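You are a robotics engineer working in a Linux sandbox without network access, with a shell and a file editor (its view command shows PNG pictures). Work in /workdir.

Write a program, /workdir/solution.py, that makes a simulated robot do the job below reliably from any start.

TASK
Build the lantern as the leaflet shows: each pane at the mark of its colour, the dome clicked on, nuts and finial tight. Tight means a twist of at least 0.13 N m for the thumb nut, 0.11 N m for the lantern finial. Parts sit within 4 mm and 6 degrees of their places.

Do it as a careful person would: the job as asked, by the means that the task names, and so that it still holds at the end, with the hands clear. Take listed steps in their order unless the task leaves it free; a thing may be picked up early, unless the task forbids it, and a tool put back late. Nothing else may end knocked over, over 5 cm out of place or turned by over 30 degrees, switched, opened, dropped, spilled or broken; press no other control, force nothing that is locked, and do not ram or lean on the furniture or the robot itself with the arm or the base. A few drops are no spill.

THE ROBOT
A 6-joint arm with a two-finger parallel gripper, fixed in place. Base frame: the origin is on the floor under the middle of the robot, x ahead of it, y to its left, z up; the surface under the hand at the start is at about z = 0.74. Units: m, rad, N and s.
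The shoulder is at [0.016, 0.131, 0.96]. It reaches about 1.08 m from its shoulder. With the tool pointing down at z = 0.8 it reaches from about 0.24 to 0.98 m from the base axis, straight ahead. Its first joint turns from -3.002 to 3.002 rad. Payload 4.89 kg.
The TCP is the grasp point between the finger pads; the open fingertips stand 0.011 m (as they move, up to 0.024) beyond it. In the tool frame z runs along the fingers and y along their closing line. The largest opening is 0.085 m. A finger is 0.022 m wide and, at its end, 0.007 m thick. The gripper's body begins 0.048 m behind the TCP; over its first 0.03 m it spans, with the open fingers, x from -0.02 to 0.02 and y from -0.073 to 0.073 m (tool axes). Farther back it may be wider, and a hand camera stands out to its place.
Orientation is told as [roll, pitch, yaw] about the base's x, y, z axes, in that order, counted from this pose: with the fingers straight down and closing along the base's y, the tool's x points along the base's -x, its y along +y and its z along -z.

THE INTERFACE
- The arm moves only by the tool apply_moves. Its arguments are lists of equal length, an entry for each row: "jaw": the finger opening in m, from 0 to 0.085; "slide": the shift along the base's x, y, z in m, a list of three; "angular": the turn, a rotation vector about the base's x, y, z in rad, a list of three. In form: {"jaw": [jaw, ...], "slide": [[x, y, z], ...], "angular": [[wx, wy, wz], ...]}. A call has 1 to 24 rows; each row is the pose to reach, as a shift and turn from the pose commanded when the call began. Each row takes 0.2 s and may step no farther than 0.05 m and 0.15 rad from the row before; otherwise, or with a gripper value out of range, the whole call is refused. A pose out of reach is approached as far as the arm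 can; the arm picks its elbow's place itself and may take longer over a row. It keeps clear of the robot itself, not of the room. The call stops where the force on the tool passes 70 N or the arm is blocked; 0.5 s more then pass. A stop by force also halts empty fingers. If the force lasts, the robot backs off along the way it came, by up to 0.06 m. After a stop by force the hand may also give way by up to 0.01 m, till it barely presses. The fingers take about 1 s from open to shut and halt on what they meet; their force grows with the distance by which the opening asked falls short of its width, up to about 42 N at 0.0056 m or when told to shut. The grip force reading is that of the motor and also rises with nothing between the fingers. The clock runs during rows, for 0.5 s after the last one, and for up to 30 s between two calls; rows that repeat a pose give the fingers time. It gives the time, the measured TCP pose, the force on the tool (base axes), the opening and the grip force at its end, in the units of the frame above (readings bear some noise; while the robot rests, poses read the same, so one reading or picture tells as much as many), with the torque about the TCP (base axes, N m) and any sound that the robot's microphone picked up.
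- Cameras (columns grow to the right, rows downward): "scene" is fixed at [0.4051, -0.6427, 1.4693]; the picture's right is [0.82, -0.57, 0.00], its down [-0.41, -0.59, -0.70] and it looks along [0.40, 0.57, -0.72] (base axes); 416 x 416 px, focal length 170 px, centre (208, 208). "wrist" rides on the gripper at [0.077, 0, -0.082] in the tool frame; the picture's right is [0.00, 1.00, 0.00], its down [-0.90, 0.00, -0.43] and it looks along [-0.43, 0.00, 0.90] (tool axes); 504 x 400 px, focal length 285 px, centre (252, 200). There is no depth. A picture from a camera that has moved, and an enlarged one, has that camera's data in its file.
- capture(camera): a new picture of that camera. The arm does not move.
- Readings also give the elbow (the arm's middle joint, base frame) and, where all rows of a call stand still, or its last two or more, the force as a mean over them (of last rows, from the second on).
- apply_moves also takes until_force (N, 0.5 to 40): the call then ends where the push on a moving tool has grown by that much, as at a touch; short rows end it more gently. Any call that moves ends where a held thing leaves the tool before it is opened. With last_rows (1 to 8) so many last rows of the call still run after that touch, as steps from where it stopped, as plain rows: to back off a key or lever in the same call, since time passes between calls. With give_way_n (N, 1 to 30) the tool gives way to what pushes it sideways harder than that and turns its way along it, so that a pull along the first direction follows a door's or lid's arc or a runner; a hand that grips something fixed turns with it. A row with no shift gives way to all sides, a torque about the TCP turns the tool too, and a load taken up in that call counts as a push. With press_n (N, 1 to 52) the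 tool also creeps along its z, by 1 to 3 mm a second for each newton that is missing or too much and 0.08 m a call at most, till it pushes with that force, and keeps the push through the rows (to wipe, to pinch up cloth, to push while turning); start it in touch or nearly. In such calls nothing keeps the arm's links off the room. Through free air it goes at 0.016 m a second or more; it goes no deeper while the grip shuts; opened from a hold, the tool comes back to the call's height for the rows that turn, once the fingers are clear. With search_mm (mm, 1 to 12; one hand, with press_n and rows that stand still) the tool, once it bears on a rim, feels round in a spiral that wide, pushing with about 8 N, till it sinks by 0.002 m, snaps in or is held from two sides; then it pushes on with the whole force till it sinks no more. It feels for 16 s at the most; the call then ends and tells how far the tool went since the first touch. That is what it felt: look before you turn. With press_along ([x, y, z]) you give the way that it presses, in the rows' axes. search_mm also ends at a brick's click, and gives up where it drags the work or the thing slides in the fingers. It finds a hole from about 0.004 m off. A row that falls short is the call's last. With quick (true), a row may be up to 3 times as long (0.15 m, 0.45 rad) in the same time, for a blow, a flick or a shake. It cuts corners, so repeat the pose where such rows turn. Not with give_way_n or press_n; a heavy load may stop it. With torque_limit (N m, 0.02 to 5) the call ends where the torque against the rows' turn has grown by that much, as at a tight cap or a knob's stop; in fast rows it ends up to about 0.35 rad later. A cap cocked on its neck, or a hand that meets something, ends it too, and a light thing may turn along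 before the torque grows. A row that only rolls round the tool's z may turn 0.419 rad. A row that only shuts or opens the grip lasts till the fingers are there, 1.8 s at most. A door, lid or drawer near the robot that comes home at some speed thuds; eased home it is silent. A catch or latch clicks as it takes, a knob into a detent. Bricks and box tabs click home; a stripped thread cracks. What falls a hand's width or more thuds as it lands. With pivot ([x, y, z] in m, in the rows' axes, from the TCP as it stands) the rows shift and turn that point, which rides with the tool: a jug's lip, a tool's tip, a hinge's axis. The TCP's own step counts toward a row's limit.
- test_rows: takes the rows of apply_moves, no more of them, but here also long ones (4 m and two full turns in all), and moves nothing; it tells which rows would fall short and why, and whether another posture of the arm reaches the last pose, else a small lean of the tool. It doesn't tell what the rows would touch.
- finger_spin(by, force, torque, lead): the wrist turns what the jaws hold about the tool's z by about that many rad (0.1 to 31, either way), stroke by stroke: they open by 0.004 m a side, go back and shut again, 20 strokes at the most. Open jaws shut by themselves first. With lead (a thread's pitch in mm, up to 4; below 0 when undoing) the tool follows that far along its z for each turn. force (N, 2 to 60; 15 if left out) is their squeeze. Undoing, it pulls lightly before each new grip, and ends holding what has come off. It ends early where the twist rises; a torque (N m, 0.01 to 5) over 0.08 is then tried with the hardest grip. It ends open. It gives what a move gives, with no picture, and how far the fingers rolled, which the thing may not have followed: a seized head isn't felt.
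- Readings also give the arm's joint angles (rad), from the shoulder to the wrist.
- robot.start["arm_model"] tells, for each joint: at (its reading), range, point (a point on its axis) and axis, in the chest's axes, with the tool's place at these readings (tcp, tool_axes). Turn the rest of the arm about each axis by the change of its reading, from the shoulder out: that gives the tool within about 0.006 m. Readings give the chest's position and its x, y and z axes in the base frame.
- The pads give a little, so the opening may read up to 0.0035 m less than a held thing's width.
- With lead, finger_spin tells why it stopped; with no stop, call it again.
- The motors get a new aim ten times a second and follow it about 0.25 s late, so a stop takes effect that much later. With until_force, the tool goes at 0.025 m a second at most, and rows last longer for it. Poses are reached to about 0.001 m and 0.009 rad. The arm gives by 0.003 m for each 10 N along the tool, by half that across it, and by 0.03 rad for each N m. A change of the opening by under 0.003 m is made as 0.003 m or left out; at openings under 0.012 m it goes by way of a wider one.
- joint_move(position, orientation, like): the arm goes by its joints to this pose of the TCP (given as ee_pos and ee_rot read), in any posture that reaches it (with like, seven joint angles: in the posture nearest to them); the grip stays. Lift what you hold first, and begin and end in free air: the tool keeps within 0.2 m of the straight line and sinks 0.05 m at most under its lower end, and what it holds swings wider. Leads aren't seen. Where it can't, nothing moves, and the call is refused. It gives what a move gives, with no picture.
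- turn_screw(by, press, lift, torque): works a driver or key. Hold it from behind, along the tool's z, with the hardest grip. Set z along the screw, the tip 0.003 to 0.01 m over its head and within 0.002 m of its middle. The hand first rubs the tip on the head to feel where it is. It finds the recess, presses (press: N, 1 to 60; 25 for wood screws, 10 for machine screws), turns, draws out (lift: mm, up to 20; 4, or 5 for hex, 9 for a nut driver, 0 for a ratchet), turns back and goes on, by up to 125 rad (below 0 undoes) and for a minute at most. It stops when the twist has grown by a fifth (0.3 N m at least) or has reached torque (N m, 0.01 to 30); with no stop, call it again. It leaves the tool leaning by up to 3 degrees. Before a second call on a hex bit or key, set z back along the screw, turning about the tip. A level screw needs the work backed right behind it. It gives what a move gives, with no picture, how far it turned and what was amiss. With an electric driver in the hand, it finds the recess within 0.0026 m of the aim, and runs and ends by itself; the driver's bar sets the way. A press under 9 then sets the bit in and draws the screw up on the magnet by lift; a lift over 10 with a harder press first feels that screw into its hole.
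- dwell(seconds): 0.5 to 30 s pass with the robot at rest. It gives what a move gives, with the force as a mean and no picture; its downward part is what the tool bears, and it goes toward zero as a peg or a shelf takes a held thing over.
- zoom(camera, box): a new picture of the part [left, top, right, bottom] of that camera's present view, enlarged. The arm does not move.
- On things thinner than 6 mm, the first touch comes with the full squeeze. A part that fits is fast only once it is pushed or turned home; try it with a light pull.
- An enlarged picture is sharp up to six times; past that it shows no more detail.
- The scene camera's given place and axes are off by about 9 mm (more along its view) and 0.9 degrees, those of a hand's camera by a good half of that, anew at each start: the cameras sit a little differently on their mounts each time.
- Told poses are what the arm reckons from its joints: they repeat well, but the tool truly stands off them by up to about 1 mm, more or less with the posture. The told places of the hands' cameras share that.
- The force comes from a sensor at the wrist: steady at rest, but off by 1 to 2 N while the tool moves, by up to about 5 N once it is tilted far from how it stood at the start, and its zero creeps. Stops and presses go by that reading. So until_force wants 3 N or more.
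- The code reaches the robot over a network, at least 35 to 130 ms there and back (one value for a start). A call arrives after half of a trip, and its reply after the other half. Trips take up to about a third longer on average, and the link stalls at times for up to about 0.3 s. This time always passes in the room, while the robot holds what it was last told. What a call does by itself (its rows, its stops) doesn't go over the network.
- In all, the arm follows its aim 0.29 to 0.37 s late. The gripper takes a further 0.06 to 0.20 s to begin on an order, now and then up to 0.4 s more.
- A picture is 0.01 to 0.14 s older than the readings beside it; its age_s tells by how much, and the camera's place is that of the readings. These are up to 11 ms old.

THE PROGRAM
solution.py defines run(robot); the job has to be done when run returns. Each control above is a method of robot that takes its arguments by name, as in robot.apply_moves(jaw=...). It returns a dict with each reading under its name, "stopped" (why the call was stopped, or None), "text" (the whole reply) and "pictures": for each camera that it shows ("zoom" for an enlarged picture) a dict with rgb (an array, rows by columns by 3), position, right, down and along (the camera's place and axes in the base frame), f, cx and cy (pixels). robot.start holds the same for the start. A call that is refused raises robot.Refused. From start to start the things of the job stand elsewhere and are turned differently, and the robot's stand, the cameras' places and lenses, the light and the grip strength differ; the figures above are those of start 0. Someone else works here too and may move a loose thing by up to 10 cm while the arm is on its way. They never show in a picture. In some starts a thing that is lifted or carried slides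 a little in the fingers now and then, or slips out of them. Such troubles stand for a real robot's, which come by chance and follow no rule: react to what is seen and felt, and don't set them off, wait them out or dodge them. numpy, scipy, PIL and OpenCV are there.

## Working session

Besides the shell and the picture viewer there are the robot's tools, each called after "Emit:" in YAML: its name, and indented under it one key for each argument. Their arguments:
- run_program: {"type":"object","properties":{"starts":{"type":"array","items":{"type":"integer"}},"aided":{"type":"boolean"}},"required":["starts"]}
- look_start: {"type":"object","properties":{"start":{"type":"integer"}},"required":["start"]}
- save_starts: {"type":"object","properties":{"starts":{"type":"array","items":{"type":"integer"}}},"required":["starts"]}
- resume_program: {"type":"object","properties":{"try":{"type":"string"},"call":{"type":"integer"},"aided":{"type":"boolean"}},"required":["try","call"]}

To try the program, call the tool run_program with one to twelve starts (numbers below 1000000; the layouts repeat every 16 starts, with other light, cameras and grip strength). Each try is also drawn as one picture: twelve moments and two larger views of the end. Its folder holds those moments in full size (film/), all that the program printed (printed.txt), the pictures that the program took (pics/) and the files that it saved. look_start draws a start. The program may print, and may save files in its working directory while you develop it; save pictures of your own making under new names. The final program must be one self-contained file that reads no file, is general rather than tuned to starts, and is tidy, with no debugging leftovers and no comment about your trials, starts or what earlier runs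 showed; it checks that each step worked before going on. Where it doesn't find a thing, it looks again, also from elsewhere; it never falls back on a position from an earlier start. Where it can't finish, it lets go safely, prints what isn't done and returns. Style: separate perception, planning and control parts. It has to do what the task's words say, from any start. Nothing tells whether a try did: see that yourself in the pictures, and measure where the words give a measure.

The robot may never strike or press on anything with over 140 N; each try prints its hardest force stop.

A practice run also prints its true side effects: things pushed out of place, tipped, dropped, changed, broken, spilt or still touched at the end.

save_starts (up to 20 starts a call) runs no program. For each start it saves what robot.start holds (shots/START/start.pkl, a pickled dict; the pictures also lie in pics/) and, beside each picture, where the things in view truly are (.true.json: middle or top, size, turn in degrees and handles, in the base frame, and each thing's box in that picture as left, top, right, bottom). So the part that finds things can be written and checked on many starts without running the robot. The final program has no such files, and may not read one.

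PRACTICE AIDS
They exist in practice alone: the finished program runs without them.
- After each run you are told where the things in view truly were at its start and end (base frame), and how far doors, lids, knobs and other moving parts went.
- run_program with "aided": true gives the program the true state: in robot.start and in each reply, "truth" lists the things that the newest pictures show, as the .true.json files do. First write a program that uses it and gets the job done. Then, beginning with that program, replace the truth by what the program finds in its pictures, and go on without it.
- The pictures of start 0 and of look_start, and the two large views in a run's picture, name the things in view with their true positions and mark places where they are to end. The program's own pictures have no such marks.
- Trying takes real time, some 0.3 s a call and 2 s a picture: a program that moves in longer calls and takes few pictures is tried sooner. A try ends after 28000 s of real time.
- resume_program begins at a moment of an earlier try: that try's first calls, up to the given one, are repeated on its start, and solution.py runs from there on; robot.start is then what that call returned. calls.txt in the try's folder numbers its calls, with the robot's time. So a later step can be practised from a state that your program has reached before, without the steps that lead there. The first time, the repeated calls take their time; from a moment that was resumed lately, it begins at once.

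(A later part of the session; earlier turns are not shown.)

View /workdir/dev/v.png

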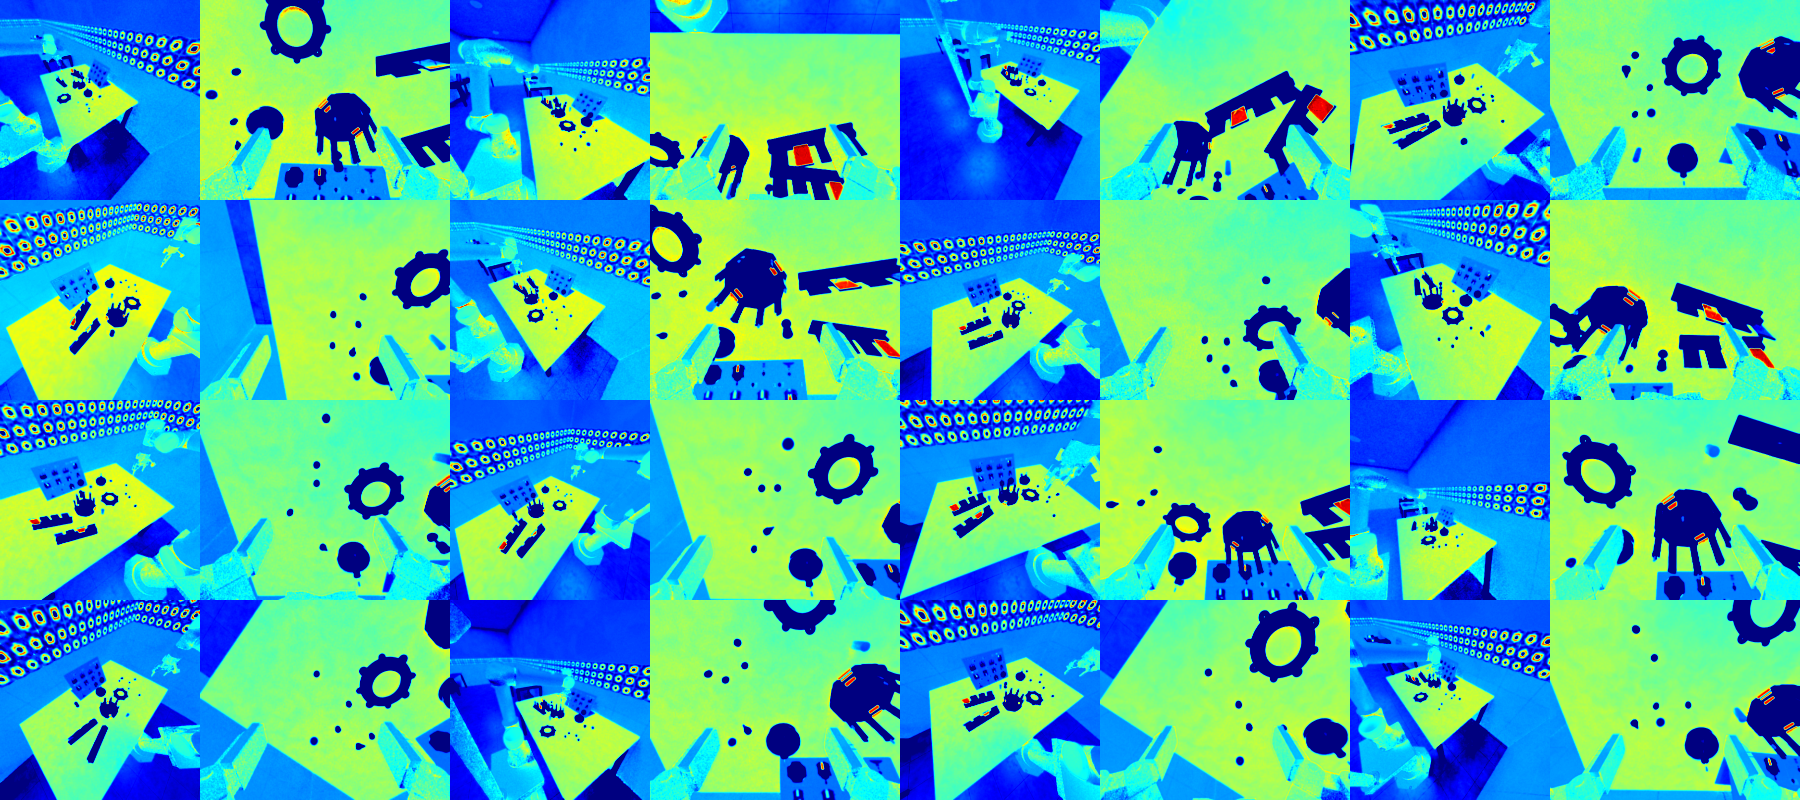

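```bash
cd /workdir/src; cat > a_common.py <<'E'
"""Builds the lantern as its leaflet shows: candle holder, candle, eight panes,
crown, four nuts, dome, bead and finial.

Parts of this file: geometry and part models, perception, planning, control,
and the steps of the job. Poses are 4 x 4 matrices in the base frame; units are
m, rad and N.
"""
from dataclasses import dataclass
from functools import cached_property

import cv2
import numpy as np
from scipy import ndimage
from scipy.optimize import least_squares
from scipy.spatial.transform import Rotation

MM = 1e-3
DEG = np.pi / 180
UP = np.array([0.0, 0.0, 1.0])


class Trouble(Exception):
    """A step did not work."""


# ======================================================================
# Geometry
# ======================================================================

def unit(v):
    return v / np.maximum(np.linalg.norm(v, axis=-1, keepdims=True), 1e-12)


def wrap(angle, period=2 * np.pi):
    return (angle + period / 2) % period - period / 2


def level(angle):
    """The level unit vector of that bearing."""
    return np.array([np.cos(angle), np.sin(angle), 0.0])


def bearing(v):
    return np.arctan2(v[1], v[0])


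def rotation(vector):
    return Rotation.from_rotvec(vector).as_matrix()


def rotation_vector(matrix):
    return Rotation.from_matrix(matrix).as_rotvec()


def rotation_between(a, b):
    """The shortest rotation vector that takes direction a to direction b."""
    axis = np.cross(a, b)
    return unit(axis) * np.arctan2(np.linalg.norm(axis), a @ b)


def pose(position=(0, 0, 0), axes=None):
    result = np.eye(4)
    result[:3, 3] = position
    if axes is not None:
        result[:3, :3] = axes
    return result


def standing(position, yaw=0.0):
    return pose(position, rotation(UP * yaw))


def shifted(p, shift):
    return pose(p[:3, 3] + shift, p[:3, :3])


def inverse(p):
    return pose(-p[:3, :3].T @ p[:3, 3], p[:3, :3].T)


def transform(p, points):
    return np.asarray(points) @ p[:3, :3].T + p[:3, 3]


def lean_of(p):
    """The angle between a pose's z axis and the vertical."""
    return np.arccos(np.clip(p[2, 2], -1, 1))


FINGERS_DOWN = np.diag([-1.0, 1.0, -1.0])


def tool_axes(yaw, lean=0.0):
    """Fingers down at this yaw, then leant about their closing line so that
    they point ahead (away from the camera's side) by that angle."""
    return rotation(UP * yaw) @ rotation([0, -lean, 0]) @ FINGERS_DOWN


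def circle(radius, z=0.0, centre=(0.0, 0.0), count=48, phase=0.0):
    a = phase + np.arange(count) * 2 * np.pi / count
    return np.stack([centre[0] + radius * np.cos(a), centre[1] + radius * np.sin(a),
                     np.full(count, z)], axis=1)


def box(xs, ys, zs):
    return np.array([[x, y, z] for x in xs for y in ys for z in zs], float)


E
cat > c_kin.py <<'E'
class Kinematics:
    """Where the arm's links lie for a pose of the tool, in its starting posture."""

    STRETCH_MARGIN = 4 * MM
    ROLL_MARGIN = 0.12

    def __init__(self, start):
        model = start["arm_model"]
        points = np.array(model["point"]) + start["chest position"]
        across, tool_z = np.array(model["axis"][1]), np.array(model["axis"][6])

        def span(v, without):
            return np.linalg.norm(v - (v @ without) * without)

        self.shoulder = points[0]
        self.upper_arm = span(points[3] - points[1], across)
        self.forearm = span(points[4] - points[3], across)
        self.side = (points[6] - points[0]) @ across
        self.wrist = span(points[6] - points[5], tool_z)
        self.tool = (np.array(model["tcp"]) + start["chest position"] - points[5]) @ tool_z
        self.roll_limit = model["range"][6][1] - self.ROLL_MARGIN

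    def polar(self, point):
        offset = np.asarray(point)[:2] - self.shoulder[:2]
        return np.linalg.norm(offset), bearing(offset)

    def at_polar(self, radius, angle, z):
        return self.shoulder * [1, 1, 0] + radius * level(angle) + z * UP

    def heading(self, point):
        """The bearing of the arm's plane when the wrist is above this point."""
        radius, angle = self.polar(point)
        return angle - np.arcsin(min(self.side / radius, 1.0))

    def links(self, tool):
        """Returns the stretch from shoulder to wrist, the roll of the last joint,
        and the elbow and three wrist joints as points."""
        along = tool[:3, 2]
        hand_root = tool[:3, 3] - self.tool * along
        across = level(self.heading(hand_root) + np.pi / 2)
        outward = unit(np.cross(along, across))
        bend = hand_root - self.wrist * outward
        forearm_end = bend - self.side * across
        line = forearm_end - self.shoulder
        stretch = np.linalg.norm(line)
        part = (stretch ** 2 + self.upper_arm ** 2 - self.forearm ** 2) / (2 * stretch)
        rise = np.sqrt(max(self.upper_arm ** 2 - part ** 2, 0.0))
        elbow = self.shoulder + (part * line + rise * np.cross(line, across)) / stretch
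        roll = np.arctan2(-outward @ tool[:3, 1], -outward @ tool[:3, 0])
        return stretch, roll, np.array([elbow, forearm_end, bend, hand_root])

    def spare_reach(self, tool):
        return self.upper_arm + self.forearm - self.STRETCH_MARGIN - self.links(tool)[0]

    def reaches(self, tool):
        stretch, roll, _ = self.links(tool)
        return (0.16 < stretch <= self.upper_arm + self.forearm - self.STRETCH_MARGIN
                and abs(roll) < self.roll_limit and self.polar(tool[:3, 3])[0] > 0.22)

    def drawn_in(self, tool, spare=0.0):
        """The pose, brought towards the arm's base as far as its reach demands."""
        inward = -level(self.polar(tool[:3, 3])[1])
        for _ in range(8):
            lack = spare - self.spare_reach(tool)
            if lack <= 0:
                break
            tool = shifted(tool, inward * (lack + 0.2 * MM))
        return tool

    def between(self, a, b, count):
        """Poses from a to b, round the arm's base, turning as the last joint allows."""
        def coordinates(p):
            swing = rotation_between(-UP, p[:3, 2])
            yaw = bearing(-(rotation(-swing) @ p[:3, 0]))
            return np.r_[self.polar(p[:3, 3]), p[2, 3], wrap(yaw - self.heading(p[:3, 3])), swing]

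        poses = []
        for c in np.linspace(coordinates(a), coordinates(b), count):
            point = self.at_polar(*c[:3])
            poses.append(pose(point, rotation(c[4:]) @ tool_axes(self.heading(point) + c[3])))
        return poses


E
cat > ../dev/rec.py <<'E'


import pickle as _pk, time as _tm
class _Rec:
    def __init__(s, robot):
        s._r = robot; s.start = robot.start; s.Refused = robot.Refused; s.n = 0
        s._f = open('log.pkl', 'wb'); s._put('start', {}, robot.start)
    def _put(s, name, kw, r):
        _pk.dump((s.n, name, kw, r), s._f); s._f.flush()
    def __getattr__(s, name):
        fn = getattr(s._r, name)
        def call(**kw):
            r = fn(**kw); s.n += 1; s._put(name, kw, r); return r
        return call
_run = run
def run(robot):
    _run(_Rec(robot))
E
cat > ../dev/survey_collect.py <<'E'
def run(robot):
    kin=Kinematics(robot.start); last=[robot.start]
    def ee(): return pose(last[0]['ee_pos'],Rotation.from_euler('xyz',last[0]['ee_rot']).as_matrix()@FINGERS_DOWN)
    def go(T,jaw):
        a=ee(); P=kin.between(a,T,200)
        c=np.r_[0,np.cumsum([max(np.linalg.norm(p[:3,3]-q[:3,3])/.045,np.linalg.norm(rotation_vector(p[:3,:3]@q[:3,:3].T))/.135) for p,q in zip(P,P[1:])])]
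        n=int(np.ceil(c[-1]*1.05))+1; rows=[P[min(np.searchsorted(c,c[-1]*(i+1)/n),199)] for i in range(n)]+[T]*2
        while rows:
            a=ee(); r=rows[:20]; rows=rows[20:]
            last[0]=robot.apply_moves(jaw=[jaw]*len(r),slide=[(p[:3,3]-a[:3,3]).tolist() for p in r],angular=[rotation_vector(p[:3,:3]@a[:3,:3].T).tolist() for p in r])
        e=np.linalg.norm(ee()[:3,3]-T[:3,3])
        if e>0.003 or last[0]['stopped']: print('short',e,last[0]['stopped'])
    pic=robot.start['pictures']['scene']; im=cv2.GaussianBlur(pic['rgb'].astype(np.float32),(0,0),0.8);m=im[...,:2].max(2);t=(im[...,2]-m)/(im[...,2]+m+16)
    m=cv2.morphologyEx(((t>.115)&(t<.3)&(im[...,2]>35)).astype(np.uint8),cv2.MORPH_OPEN,np.ones((5,5)))
    k,l,st,_=cv2.connectedComponentsWithStats(m); ys,xs=np.nonzero(l==1+st[1:,4].argmax())
    d=np.stack([(xs+.5-pic['cx'])/pic['f'],(ys+.5-pic['cy'])/pic['f'],np.ones(len(xs))],1)@np.array([pic['right'],pic['down'],pic['along']])
    d=d[d[:,2]<-.1]; P=pic['position']+d*((0.74-pic['position'][2])/d[:,2])[:,None]
    hull=cv2.convexHull(P[:,:2].astype(np.float32))
    n=0
    for rad,z,lean,azs in((0.42,1.14,-0.15,range(-50,130,30)),(0.74,1.10,-0.1,range(120,-60,-20))):
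        for az in azs:
            p=kin.at_polar(rad,az*DEG,z)
            if cv2.pointPolygonTest(hull,(float(p[0]),float(p[1])),True)>0.06:
                go(pose(p,tool_axes(az*DEG,lean)),0.0); robot.capture(camera='wrist'); n+=1
    c=np.array([t for t in robot.start['truth'] if t['name']=='lantern cage'][0]['centre']);c[2]=0.76
    az=kin.heading(c)
    tn=np.array([0.077,0,-0.0805]);Cn=np.array([[0,1,0],[-.9027,0,-.4303],[-.4303,0,.9027]]).T
    for yaw,lean,d,ox,oy in [(0,-0.1,0.48,0,-.25),(0,0.15,0.33,0,-.3),(0.5,-0.1,0.37,.42,-.25),(1.5,-0.1,0.33,0,-.3),(2.6,-0.2,0.34,0,-.25),(0,-0.1,0.37,-.42,-.25),(-1.5,-0.1,0.33,0,-.3)]:
        R=tool_axes(az+yaw,lean); T=kin.drawn_in(pose(c-unit(R@Cn@[ox,oy,1])*d-R@tn,R),0.01)
        go(T,0.0); q=(R@Cn).T@(c-T[:3,3]-R@tn);u,v=252+284.7*q[0]/q[2],200+284.7*q[1]/q[2];h=0.1*284.7/q[2]
        robot.zoom(camera='wrist',box=[int(max(0,u-h*1.26)),int(max(0,v-h)),int(min(504,u+h*1.26)),int(min(400,v+h))])
    print(n,'views; roll',kin.links(ee())[1],last[0]['joint angles'][6],'elbow',kin.links(ee())[2][0].round(3),last[0]['elbow'])
E
cat a_common.py c_kin.py ../dev/survey_collect.py ../dev/rec.py > ../solution.py
```

```text
(no output)
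```

Emit:
run_program:
  starts: [0,2,7,9,11,12,15,4]
  aided: true

```text
start 0: the program ran to its end; ended at 50 s after 31 calls; force stops 0; side effects: none; picture: runs/008_start0/film.png
truly, at the start (base frame, m): lantern cage middle [0.722, 0.36, 0.807], turned -88.0 degrees; lantern pane middle [0.52, 0.626, 0.798], turned 11.0 degrees; lantern pane middle [0.533, 0.555, 0.798], turned 11.0 degrees; lantern pane middle [0.547, 0.484, 0.798], turned 11.0 degrees; lantern pane middle [0.78, 0.747, 0.798], turned 21.0 degrees; lantern pane middle [0.806, 0.68, 0.798], turned 21.0 degrees; lantern pane middle [0.833, 0.613, 0.798], turned 21.0 degrees; lantern pane middle [0.859, 0.546, 0.798], turned 21.0 degrees; candle holder middle [0.892, 0.349, 0.774], turned 17.0 degrees; short candle middle [0.875, 0.405, 0.769], turned -165.0 degrees; lantern crown middle [0.452, 0.228, 0.75], turned 19.0 degrees; lantern bead middle [0.633, -0.043, 0.752], turned -38.0 degrees; thumb nut middle [0.564, 0.049, 0.751], turned 30.0 degrees; thumb nut middle [0.733, -0.006, 0.751], turned 25.0 degrees; lantern dome middle [0.733, 0.107, 0.804], turned -123.0 degrees; lantern finial middle [0.831, -0.016, 0.752], turned -177.0 degrees
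truly, at the end (base frame, m): lantern cage middle [0.722, 0.36, 0.807], turned -88.0 degrees; lantern pane middle [0.533, 0.555, 0.798], turned 11.0 degrees; lantern pane middle [0.547, 0.484, 0.798], turned 11.0 degrees; lantern pane middle [0.78, 0.747, 0.798], turned 21.0 degrees; lantern pane middle [0.806, 0.68, 0.798], turned 21.0 degrees; lantern pane middle [0.833, 0.613, 0.798], turned 21.0 degrees; lantern pane middle [0.859, 0.546, 0.798], turned 21.0 degrees; candle holder middle [0.892, 0.349, 0.774], turned 17.0 degrees; short candle middle [0.875, 0.405, 0.769], turned -165.0 degrees; lantern crown middle [0.452, 0.228, 0.75], turned 19.0 degrees; lantern bead middle [0.633, -0.043, 0.752], turned -38.0 degrees; thumb nut middle [0.564, 0.049, 0.751], turned 30.0 degrees; lantern dome middle [0.733, 0.107, 0.804], turned -123.0 degrees; leaflet middle [1.046, 0.329, 0.873], turned -93.0 degrees; pane holder middle [0.819, 0.646, 0.755], turned -69.0 degrees; pane holder middle [0.526, 0.59, 0.755], turned -79.0 degrees
8 views; roll -1.396697555043088 1.396 elbow [0.305 0.054 1.303] [0.304, 0.061, 1.303]

start 2: the program ran to its end; ended at 56 s after 35 calls; force stops 0; side effects: none; picture: runs/008_start2/film.png
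truly, at the start (base frame, m): lantern cage middle [0.378, 0.447, 0.807], turned -51.0 degrees; lantern pane middle [0.157, 0.752, 0.798], turned 30.0 degrees; lantern pane middle [0.193, 0.69, 0.798], turned 30.0 degrees; lantern pane middle [0.229, 0.627, 0.798], turned 30.0 degrees; lantern pane middle [0.265, 0.565, 0.798], turned 30.0 degrees; lantern pane middle [0.2, 0.85, 0.798], turned 70.0 degrees; lantern pane middle [0.268, 0.826, 0.798], turned 70.0 degrees; lantern pane middle [0.335, 0.801, 0.798], turned 70.0 degrees; lantern pane middle [0.403, 0.777, 0.798], turned 70.0 degrees; candle holder middle [0.559, 0.557, 0.774], turned 61.0 degrees; short candle middle [0.487, 0.599, 0.769], turned 58.0 degrees; lantern crown middle [0.569, 0.258, 0.75], turned -59.0 degrees; lantern bead middle [0.556, 0.475, 0.752], turned 5.0 degrees; lantern dome middle [0.769, 0.46, 0.804], turned -53.0 degrees; lantern finial middle [0.659, 0.392, 0.752], turned 98.0 degrees; pane holder middle [0.211, 0.658, 0.755], turned -60.0 degrees
truly, at the end (base frame, m): lantern cage middle [0.378, 0.447, 0.807], turned -51.0 degrees; lantern pane middle [0.157, 0.752, 0.798], turned 30.0 degrees; lantern pane middle [0.193, 0.69, 0.798], turned 30.0 degrees; lantern pane middle [0.229, 0.627, 0.798], turned 30.0 degrees; lantern pane middle [0.265, 0.565, 0.798], turned 30.0 degrees; lantern pane middle [0.2, 0.85, 0.798], turned 70.0 degrees; lantern pane middle [0.268, 0.826, 0.798], turned 70.0 degrees; lantern pane middle [0.335, 0.801, 0.798], turned 70.0 degrees; lantern pane middle [0.403, 0.777, 0.798], turned 70.0 degrees; candle holder middle [0.559, 0.557, 0.774], turned 61.0 degrees; short candle middle [0.487, 0.599, 0.769], turned 58.0 degrees; lantern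 crown middle [0.569, 0.258, 0.75], turned -59.0 degrees; lantern bead middle [0.556, 0.475, 0.752], turned 5.0 degrees; lantern dome middle [0.769, 0.46, 0.804], turned -53.0 degrees; lantern finial middle [0.659, 0.392, 0.752], turned 98.0 degrees; pane holder middle [0.211, 0.658, 0.755], turned -60.0 degrees
10 views; roll -1.3633976066690598 1.363 elbow [0.107 0.03  1.381] [0.1031, 0.0358, 1.3809]

start 7: the program ran to its end; ended at 57 s after 35 calls; force stops 0; side effects: none; picture: runs/008_start7/film.png
truly, at the start (base frame, m): lantern cage middle [0.61, 0.025, 0.807], turned -177.0 degrees; lantern pane middle [0.619, 0.437, 0.798], turned -19.0 degrees; lantern pane middle [0.596, 0.369, 0.798], turned -19.0 degrees; lantern pane middle [0.572, 0.301, 0.798], turned -19.0 degrees; lantern pane middle [0.549, 0.233, 0.798], turned -19.0 degrees; lantern pane middle [0.734, 0.471, 0.798], turned -2.0 degrees; lantern pane middle [0.732, 0.399, 0.798], turned -2.0 degrees; lantern pane middle [0.73, 0.327, 0.798], turned -2.0 degrees; lantern pane middle [0.728, 0.255, 0.798], turned -2.0 degrees; candle holder middle [0.781, 0.159, 0.774], turned -162.0 degrees; short candle middle [0.781, -0.433, 0.769], turned 125.0 degrees; lantern crown middle [0.667, -0.194, 0.75], turned -84.0 degrees; lantern bead middle [0.853, 0.029, 0.752], turned 44.0 degrees; thumb nut middle [0.479, -0.29, 0.751], turned 72.0 degrees; thumb nut middle [0.572, -0.352, 0.751], turned -83.0 degrees; thumb nut middle [0.698, -0.36, 0.751], turned -76.0 degrees
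truly, at the end (base frame, m): lantern cage middle [0.61, 0.025, 0.807], turned -177.0 degrees; lantern pane middle [0.572, 0.301, 0.798], turned -19.0 degrees; lantern pane middle [0.549, 0.233, 0.798], turned -19.0 degrees; candle holder middle [0.781, 0.159, 0.774], turned -162.0 degrees; short candle middle [0.781, -0.433, 0.769], turned 125.0 degrees; lantern crown middle [0.667, -0.194, 0.75], turned -84.0 degrees; lantern bead middle [0.853, 0.029, 0.752], turned 44.0 degrees; thumb nut middle [0.479, -0.29, 0.751], turned 72.0 degrees; thumb nut middle [0.572, -0.352, 0.751], turned -83.0 degrees; thumb nut middle [0.698, -0.36, 0.751], turned -76.0 degrees; thumb nut middle [0.523, -0.373, 0.751], turned 103.0 degrees; lantern dome middle [0.847, -0.151, 0.804], turned -99.0 degrees; lantern finial middle [0.725, -0.437, 0.752], turned -143.0 degrees; pane holder middle [0.584, 0.335, 0.755], turned -109.0 degrees
10 views; roll -1.3607011647575755 1.361 elbow [ 0.114 -0.019  1.381] [0.1169, -0.013, 1.381]

start 9: the program ran to its end; ended at 47 s after 31 calls; force stops 0; side effects: none; picture: runs/008_start9/film.png
truly, at the start (base frame, m): lantern cage middle [0.696, 0.364, 0.807], turned 85.0 degrees; lantern pane middle [0.473, 0.696, 0.798], turned 6.0 degrees; lantern pane middle [0.48, 0.624, 0.798], turned 6.0 degrees; lantern pane middle [0.488, 0.552, 0.798], turned 6.0 degrees; lantern pane middle [0.495, 0.481, 0.798], turned 6.0 degrees; lantern pane middle [0.596, 0.773, 0.798], turned 19.0 degrees; lantern pane middle [0.619, 0.705, 0.798], turned 19.0 degrees; lantern pane middle [0.642, 0.637, 0.798], turned 19.0 degrees; lantern pane middle [0.665, 0.569, 0.798], turned 19.0 degrees; candle holder middle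 [0.802, 0.571, 0.774], turned -58.0 degrees; short candle middle [0.748, 0.585, 0.769], turned -179.0 degrees; lantern crown middle [0.558, 0.114, 0.75], turned -110.0 degrees; lantern bead middle [0.488, -0.038, 0.752], turned -90.0 degrees; thumb nut middle [0.6, -0.06, 0.751], turned 52.0 degrees; thumb nut middle [0.557, -0.139, 0.751], turned -26.0 degrees; thumb nut middle [0.602, -0.104, 0.751], turned 154.0 degrees
truly, at the end (base frame, m): lantern cage middle [0.696, 0.364, 0.807], turned 85.0 degrees; lantern pane middle [0.473, 0.696, 0.798], turned 6.0 degrees; lantern pane middle [0.48, 0.624, 0.798], turned 6.0 degrees; lantern pane middle [0.488, 0.552, 0.798], turned 6.0 degrees; lantern pane middle [0.495, 0.481, 0.798], turned 6.0 degrees; lantern pane middle [0.596, 0.773, 0.798], turned 19.0 degrees; lantern pane middle [0.619, 0.705, 0.798], turned 19.0 degrees; lantern pane middle [0.642, 0.637, 0.798], turned 19.0 degrees; lantern pane middle [0.665, 0.569, 0.798], turned 19.0 degrees; candle holder middle [0.802, 0.571, 0.774], turned -58.0 degrees; short candle middle [0.748, 0.585, 0.769], turned -179.0 degrees; lantern crown middle [0.558, 0.114, 0.75], turned -110.0 degrees; lantern bead middle [0.488, -0.038, 0.752], turned -90.0 degrees; thumb nut middle [0.6, -0.06, 0.751], turned 52.0 degrees; thumb nut middle [0.557, -0.139, 0.751], turned -26.0 degrees; thumb nut middle [0.602, -0.104, 0.751], turned 154.0 degrees
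8 views; roll -1.3946199586924601 1.395 elbow [0.284 0.053 1.317] [0.2821, 0.06, 1.3171]

start 11: the program ran to its end; ended at 49 s after 31 calls; force stops 0; side effects: none; picture: runs/008_start11/film.png
truly, at the start (base frame, m): lantern cage middle [0.637, 0.384, 0.807], turned -98.0 degrees; lantern pane middle [0.435, 0.582, 0.798], turned -15.0 degrees; lantern pane middle [0.417, 0.513, 0.798], turned -15.0 degrees; lantern pane middle [0.792, 0.76, 0.798], turned -18.0 degrees; lantern pane middle [0.769, 0.691, 0.798], turned -18.0 degrees; candle holder middle [0.559, 0.519, 0.774], turned -12.0 degrees; short candle middle [0.449, 0.429, 0.769], turned -177.0 degrees; lantern crown middle [0.511, 0.161, 0.75], turned -103.0 degrees; lantern bead middle [0.799, 0.006, 0.752], turned -129.0 degrees; lantern dome middle [0.722, 0.168, 0.804], turned -120.0 degrees; pane holder middle [0.444, 0.617, 0.755], turned -105.0 degrees
truly, at the end (base frame, m): lantern cage middle [0.637, 0.384, 0.807], turned -98.0 degrees; lantern pane middle [0.724, 0.555, 0.798], turned -18.0 degrees; candle holder middle [0.559, 0.519, 0.774], turned -12.0 degrees; short candle middle [0.449, 0.429, 0.769], turned -177.0 degrees; lantern crown middle [0.511, 0.161, 0.75], turned -103.0 degrees; thumb nut middle [0.5, 0.017, 0.751], turned -43.0 degrees; thumb nut middle [0.556, -0.012, 0.751], turned -137.0 degrees; lantern dome middle [0.722, 0.168, 0.804], turned -120.0 degrees; leaflet middle [0.956, 0.499, 0.873], turned -90.0 degrees; pane holder middle [0.758, 0.657, 0.755], turned -108.0 degrees; pane holder middle [0.444, 0.617, 0.755], turned -105.0 degrees
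8 views; roll -1.3867395871830475 1.388 elbow [0.245 0.054 1.339] [0.2428, 0.06, 1.339]

start 12: the program ran to its end; ended at 49 s after 31 calls; force stops 0; side effects: none; picture: runs/008_start12/film.png
truly, at the start (base frame, m): lantern cage middle [0.35, 0.558, 0.807], turned -129.0 degrees; lantern pane middle [-0.035, 0.725, 0.798], turned 61.0 degrees; lantern pane middle [0.028, 0.69, 0.798], turned 61.0 degrees; lantern pane middle [0.089, 0.892, 0.798], turned 37.0 degrees; lantern pane middle [0.133, 0.835, 0.798], turned 37.0 degrees; lantern pane middle [0.176, 0.777, 0.798], turned 37.0 degrees; lantern pane middle [0.219, 0.72, 0.798], turned 37.0 degrees; candle holder middle [0.407, 0.888, 0.774], turned 74.0 degrees; short candle middle [0.276, 0.387, 0.769], turned 47.0 degrees; lantern crown middle [0.543, 0.4, 0.75], turned 40.0 degrees; lantern bead middle [0.757, 0.175, 0.752], turned -9.0 degrees; thumb nut middle [0.512, 0.19, 0.751], turned 89.0 degrees; thumb nut middle [0.61, 0.292, 0.751], turned -24.0 degrees; thumb nut middle [0.739, 0.384, 0.751], turned -78.0 degrees; thumb nut middle [0.708, 0.26, 0.751], turned -113.0 degrees; lantern dome middle [0.564, 0.63, 0.804], turned -45.0 degrees
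truly, at the end (base frame, m): lantern cage middle [0.35, 0.558, 0.807], turned -129.0 degrees; lantern pane middle [-0.035, 0.725, 0.798], turned 61.0 degrees; lantern pane middle [0.028, 0.69, 0.798], turned 61.0 degrees; lantern pane middle [0.089, 0.892, 0.798], turned 37.0 degrees; lantern pane middle [0.133, 0.835, 0.798], turned 37.0 degrees; lantern pane middle [0.176, 0.777, 0.798], turned 37.0 degrees; lantern pane middle [0.219, 0.72, 0.798], turned 37.0 degrees; candle holder middle [0.407, 0.888, 0.774], turned 74.0 degrees; short candle middle [0.276, 0.387, 0.769], turned 47.0 degrees; lantern crown middle [0.543, 0.4, 0.75], turned 40.0 degrees; lantern dome middle [0.564, 0.63, 0.804], turned -45.0 degrees; leaflet middle [0.687, 0.773, 0.873], turned -47.0 degrees; pane holder middle [0.059, 0.673, 0.755], turned -29.0 degrees; pane holder middle [0.154, 0.806, 0.755], turned -53.0 degrees
8 views; roll -1.3794607350133294 1.379 elbow [0.158 0.093 1.363] [0.153, 0.0981, 1.363]

start 15: the program ran to its end; ended at 45 s after 29 calls; force stops 0; side effects: none; picture: runs/008_start15/film.png
truly, at the start (base frame, m): lantern cage middle [0.761, 0.45, 0.807], turned 90.0 degrees; lantern pane middle [0.52, 0.819, 0.798], turned 18.0 degrees; lantern pane middle [0.541, 0.75, 0.798], turned 18.0 degrees; lantern pane middle [0.563, 0.681, 0.798], turned 18.0 degrees; lantern pane middle [0.585, 0.613, 0.798], turned 18.0 degrees; short candle middle [0.76, 0.321, 0.769], turned 37.0 degrees; lantern crown middle [0.48, 0.339, 0.75], turned 37.0 degrees; lantern bead middle [0.802, 0.077, 0.752], turned 111.0 degrees; thumb nut middle [0.53, 0.027, 0.751], turned -143.0 degrees; thumb nut middle [0.598, 0.069, 0.751], turned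 -167.0 degrees; thumb nut middle [0.739, 0.166, 0.751], turned -80.0 degrees; thumb nut middle [0.744, 0.066, 0.751], turned -41.0 degrees; lantern dome middle [0.883, 0.217, 0.804], turned -5.0 degrees; lantern finial middle [0.814, -0.006, 0.752], turned 15.0 degrees
truly, at the end (base frame, m): lantern cage middle [0.761, 0.45, 0.807], turned 90.0 degrees; lantern pane middle [0.52, 0.819, 0.798], turned 18.0 degrees; lantern pane middle [0.541, 0.75, 0.798], turned 18.0 degrees; lantern pane middle [0.563, 0.681, 0.798], turned 18.0 degrees; lantern pane middle [0.585, 0.613, 0.798], turned 18.0 degrees; short candle middle [0.76, 0.321, 0.769], turned 37.0 degrees; lantern crown middle [0.48, 0.339, 0.75], turned 37.0 degrees; thumb nut middle [0.598, 0.069, 0.751], turned -167.0 degrees; thumb nut middle [0.739, 0.166, 0.751], turned -80.0 degrees; thumb nut middle [0.744, 0.066, 0.751], turned -41.0 degrees; lantern dome middle [0.883, 0.217, 0.804], turned -5.0 degrees; leaflet middle [1.046, 0.517, 0.873], turned -96.0 degrees; pane holder middle [0.72, 0.725, 0.755], turned -98.0 degrees
7 views; roll -1.4083923334706876 1.407 elbow [0.371 0.102 1.231] [0.3689, 0.109, 1.2309]

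start 4: the program ran to its end; ended at 48 s after 31 calls; force stops 0; side effects: none; picture: runs/008_start4/film.png
truly, at the start (base frame, m): lantern cage middle [0.553, 0.26, 0.807], turned -87.0 degrees; lantern pane middle [0.629, 0.654, 0.798], turned 3.0 degrees; lantern pane middle [0.632, 0.582, 0.798], turned 3.0 degrees; lantern pane middle [0.636, 0.51, 0.798], turned 3.0 degrees; lantern pane middle [0.639, 0.438, 0.798], turned 3.0 degrees; lantern pane middle [0.767, 0.553, 0.798], turned 20.0 degrees; lantern pane middle [0.792, 0.485, 0.798], turned 20.0 degrees; lantern pane middle [0.816, 0.417, 0.798], turned 20.0 degrees; lantern pane middle [0.841, 0.349, 0.798], turned 20.0 degrees; candle holder middle [0.493, 0.407, 0.774], turned 68.0 degrees; short candle middle [0.731, 0.097, 0.769], turned -133.0 degrees; lantern crown middle [0.534, 0.013, 0.75], turned 136.0 degrees; lantern bead middle [0.919, -0.147, 0.752], turned 34.0 degrees; thumb nut middle [0.578, -0.158, 0.751], turned -13.0 degrees; thumb nut middle [0.765, -0.245, 0.751], turned 37.0 degrees; thumb nut middle [0.676, -0.162, 0.751], turned 140.0 degrees
truly, at the end (base frame, m): lantern cage middle [0.553, 0.26, 0.807], turned -87.0 degrees; lantern pane middle [0.629, 0.654, 0.798], turned 3.0 degrees; lantern pane middle [0.632, 0.582, 0.798], turned 3.0 degrees; lantern pane middle [0.636, 0.51, 0.798], turned 3.0 degrees; lantern pane middle [0.639, 0.438, 0.798], turned 3.0 degrees; lantern pane middle [0.767, 0.553, 0.798], turned 20.0 degrees; lantern pane middle [0.792, 0.485, 0.798], turned 20.0 degrees; lantern pane middle [0.816, 0.417, 0.798], turned 20.0 degrees; lantern pane middle [0.841, 0.349, 0.798], turned 20.0 degrees; candle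 holder middle [0.493, 0.407, 0.774], turned 68.0 degrees; short candle middle [0.731, 0.097, 0.769], turned -133.0 degrees; lantern crown middle [0.534, 0.013, 0.75], turned 136.0 degrees; thumb nut middle [0.676, -0.162, 0.751], turned 140.0 degrees; lantern dome middle [0.869, -0.046, 0.804], turned 6.0 degrees; pane holder middle [0.804, 0.451, 0.755], turned -70.0 degrees; pane holder middle [0.634, 0.546, 0.755], turned -87.0 degrees
8 views; roll -1.362467706347578 1.363 elbow [0.123 0.006 1.38 ] [0.1229, 0.0139, 1.38]
```

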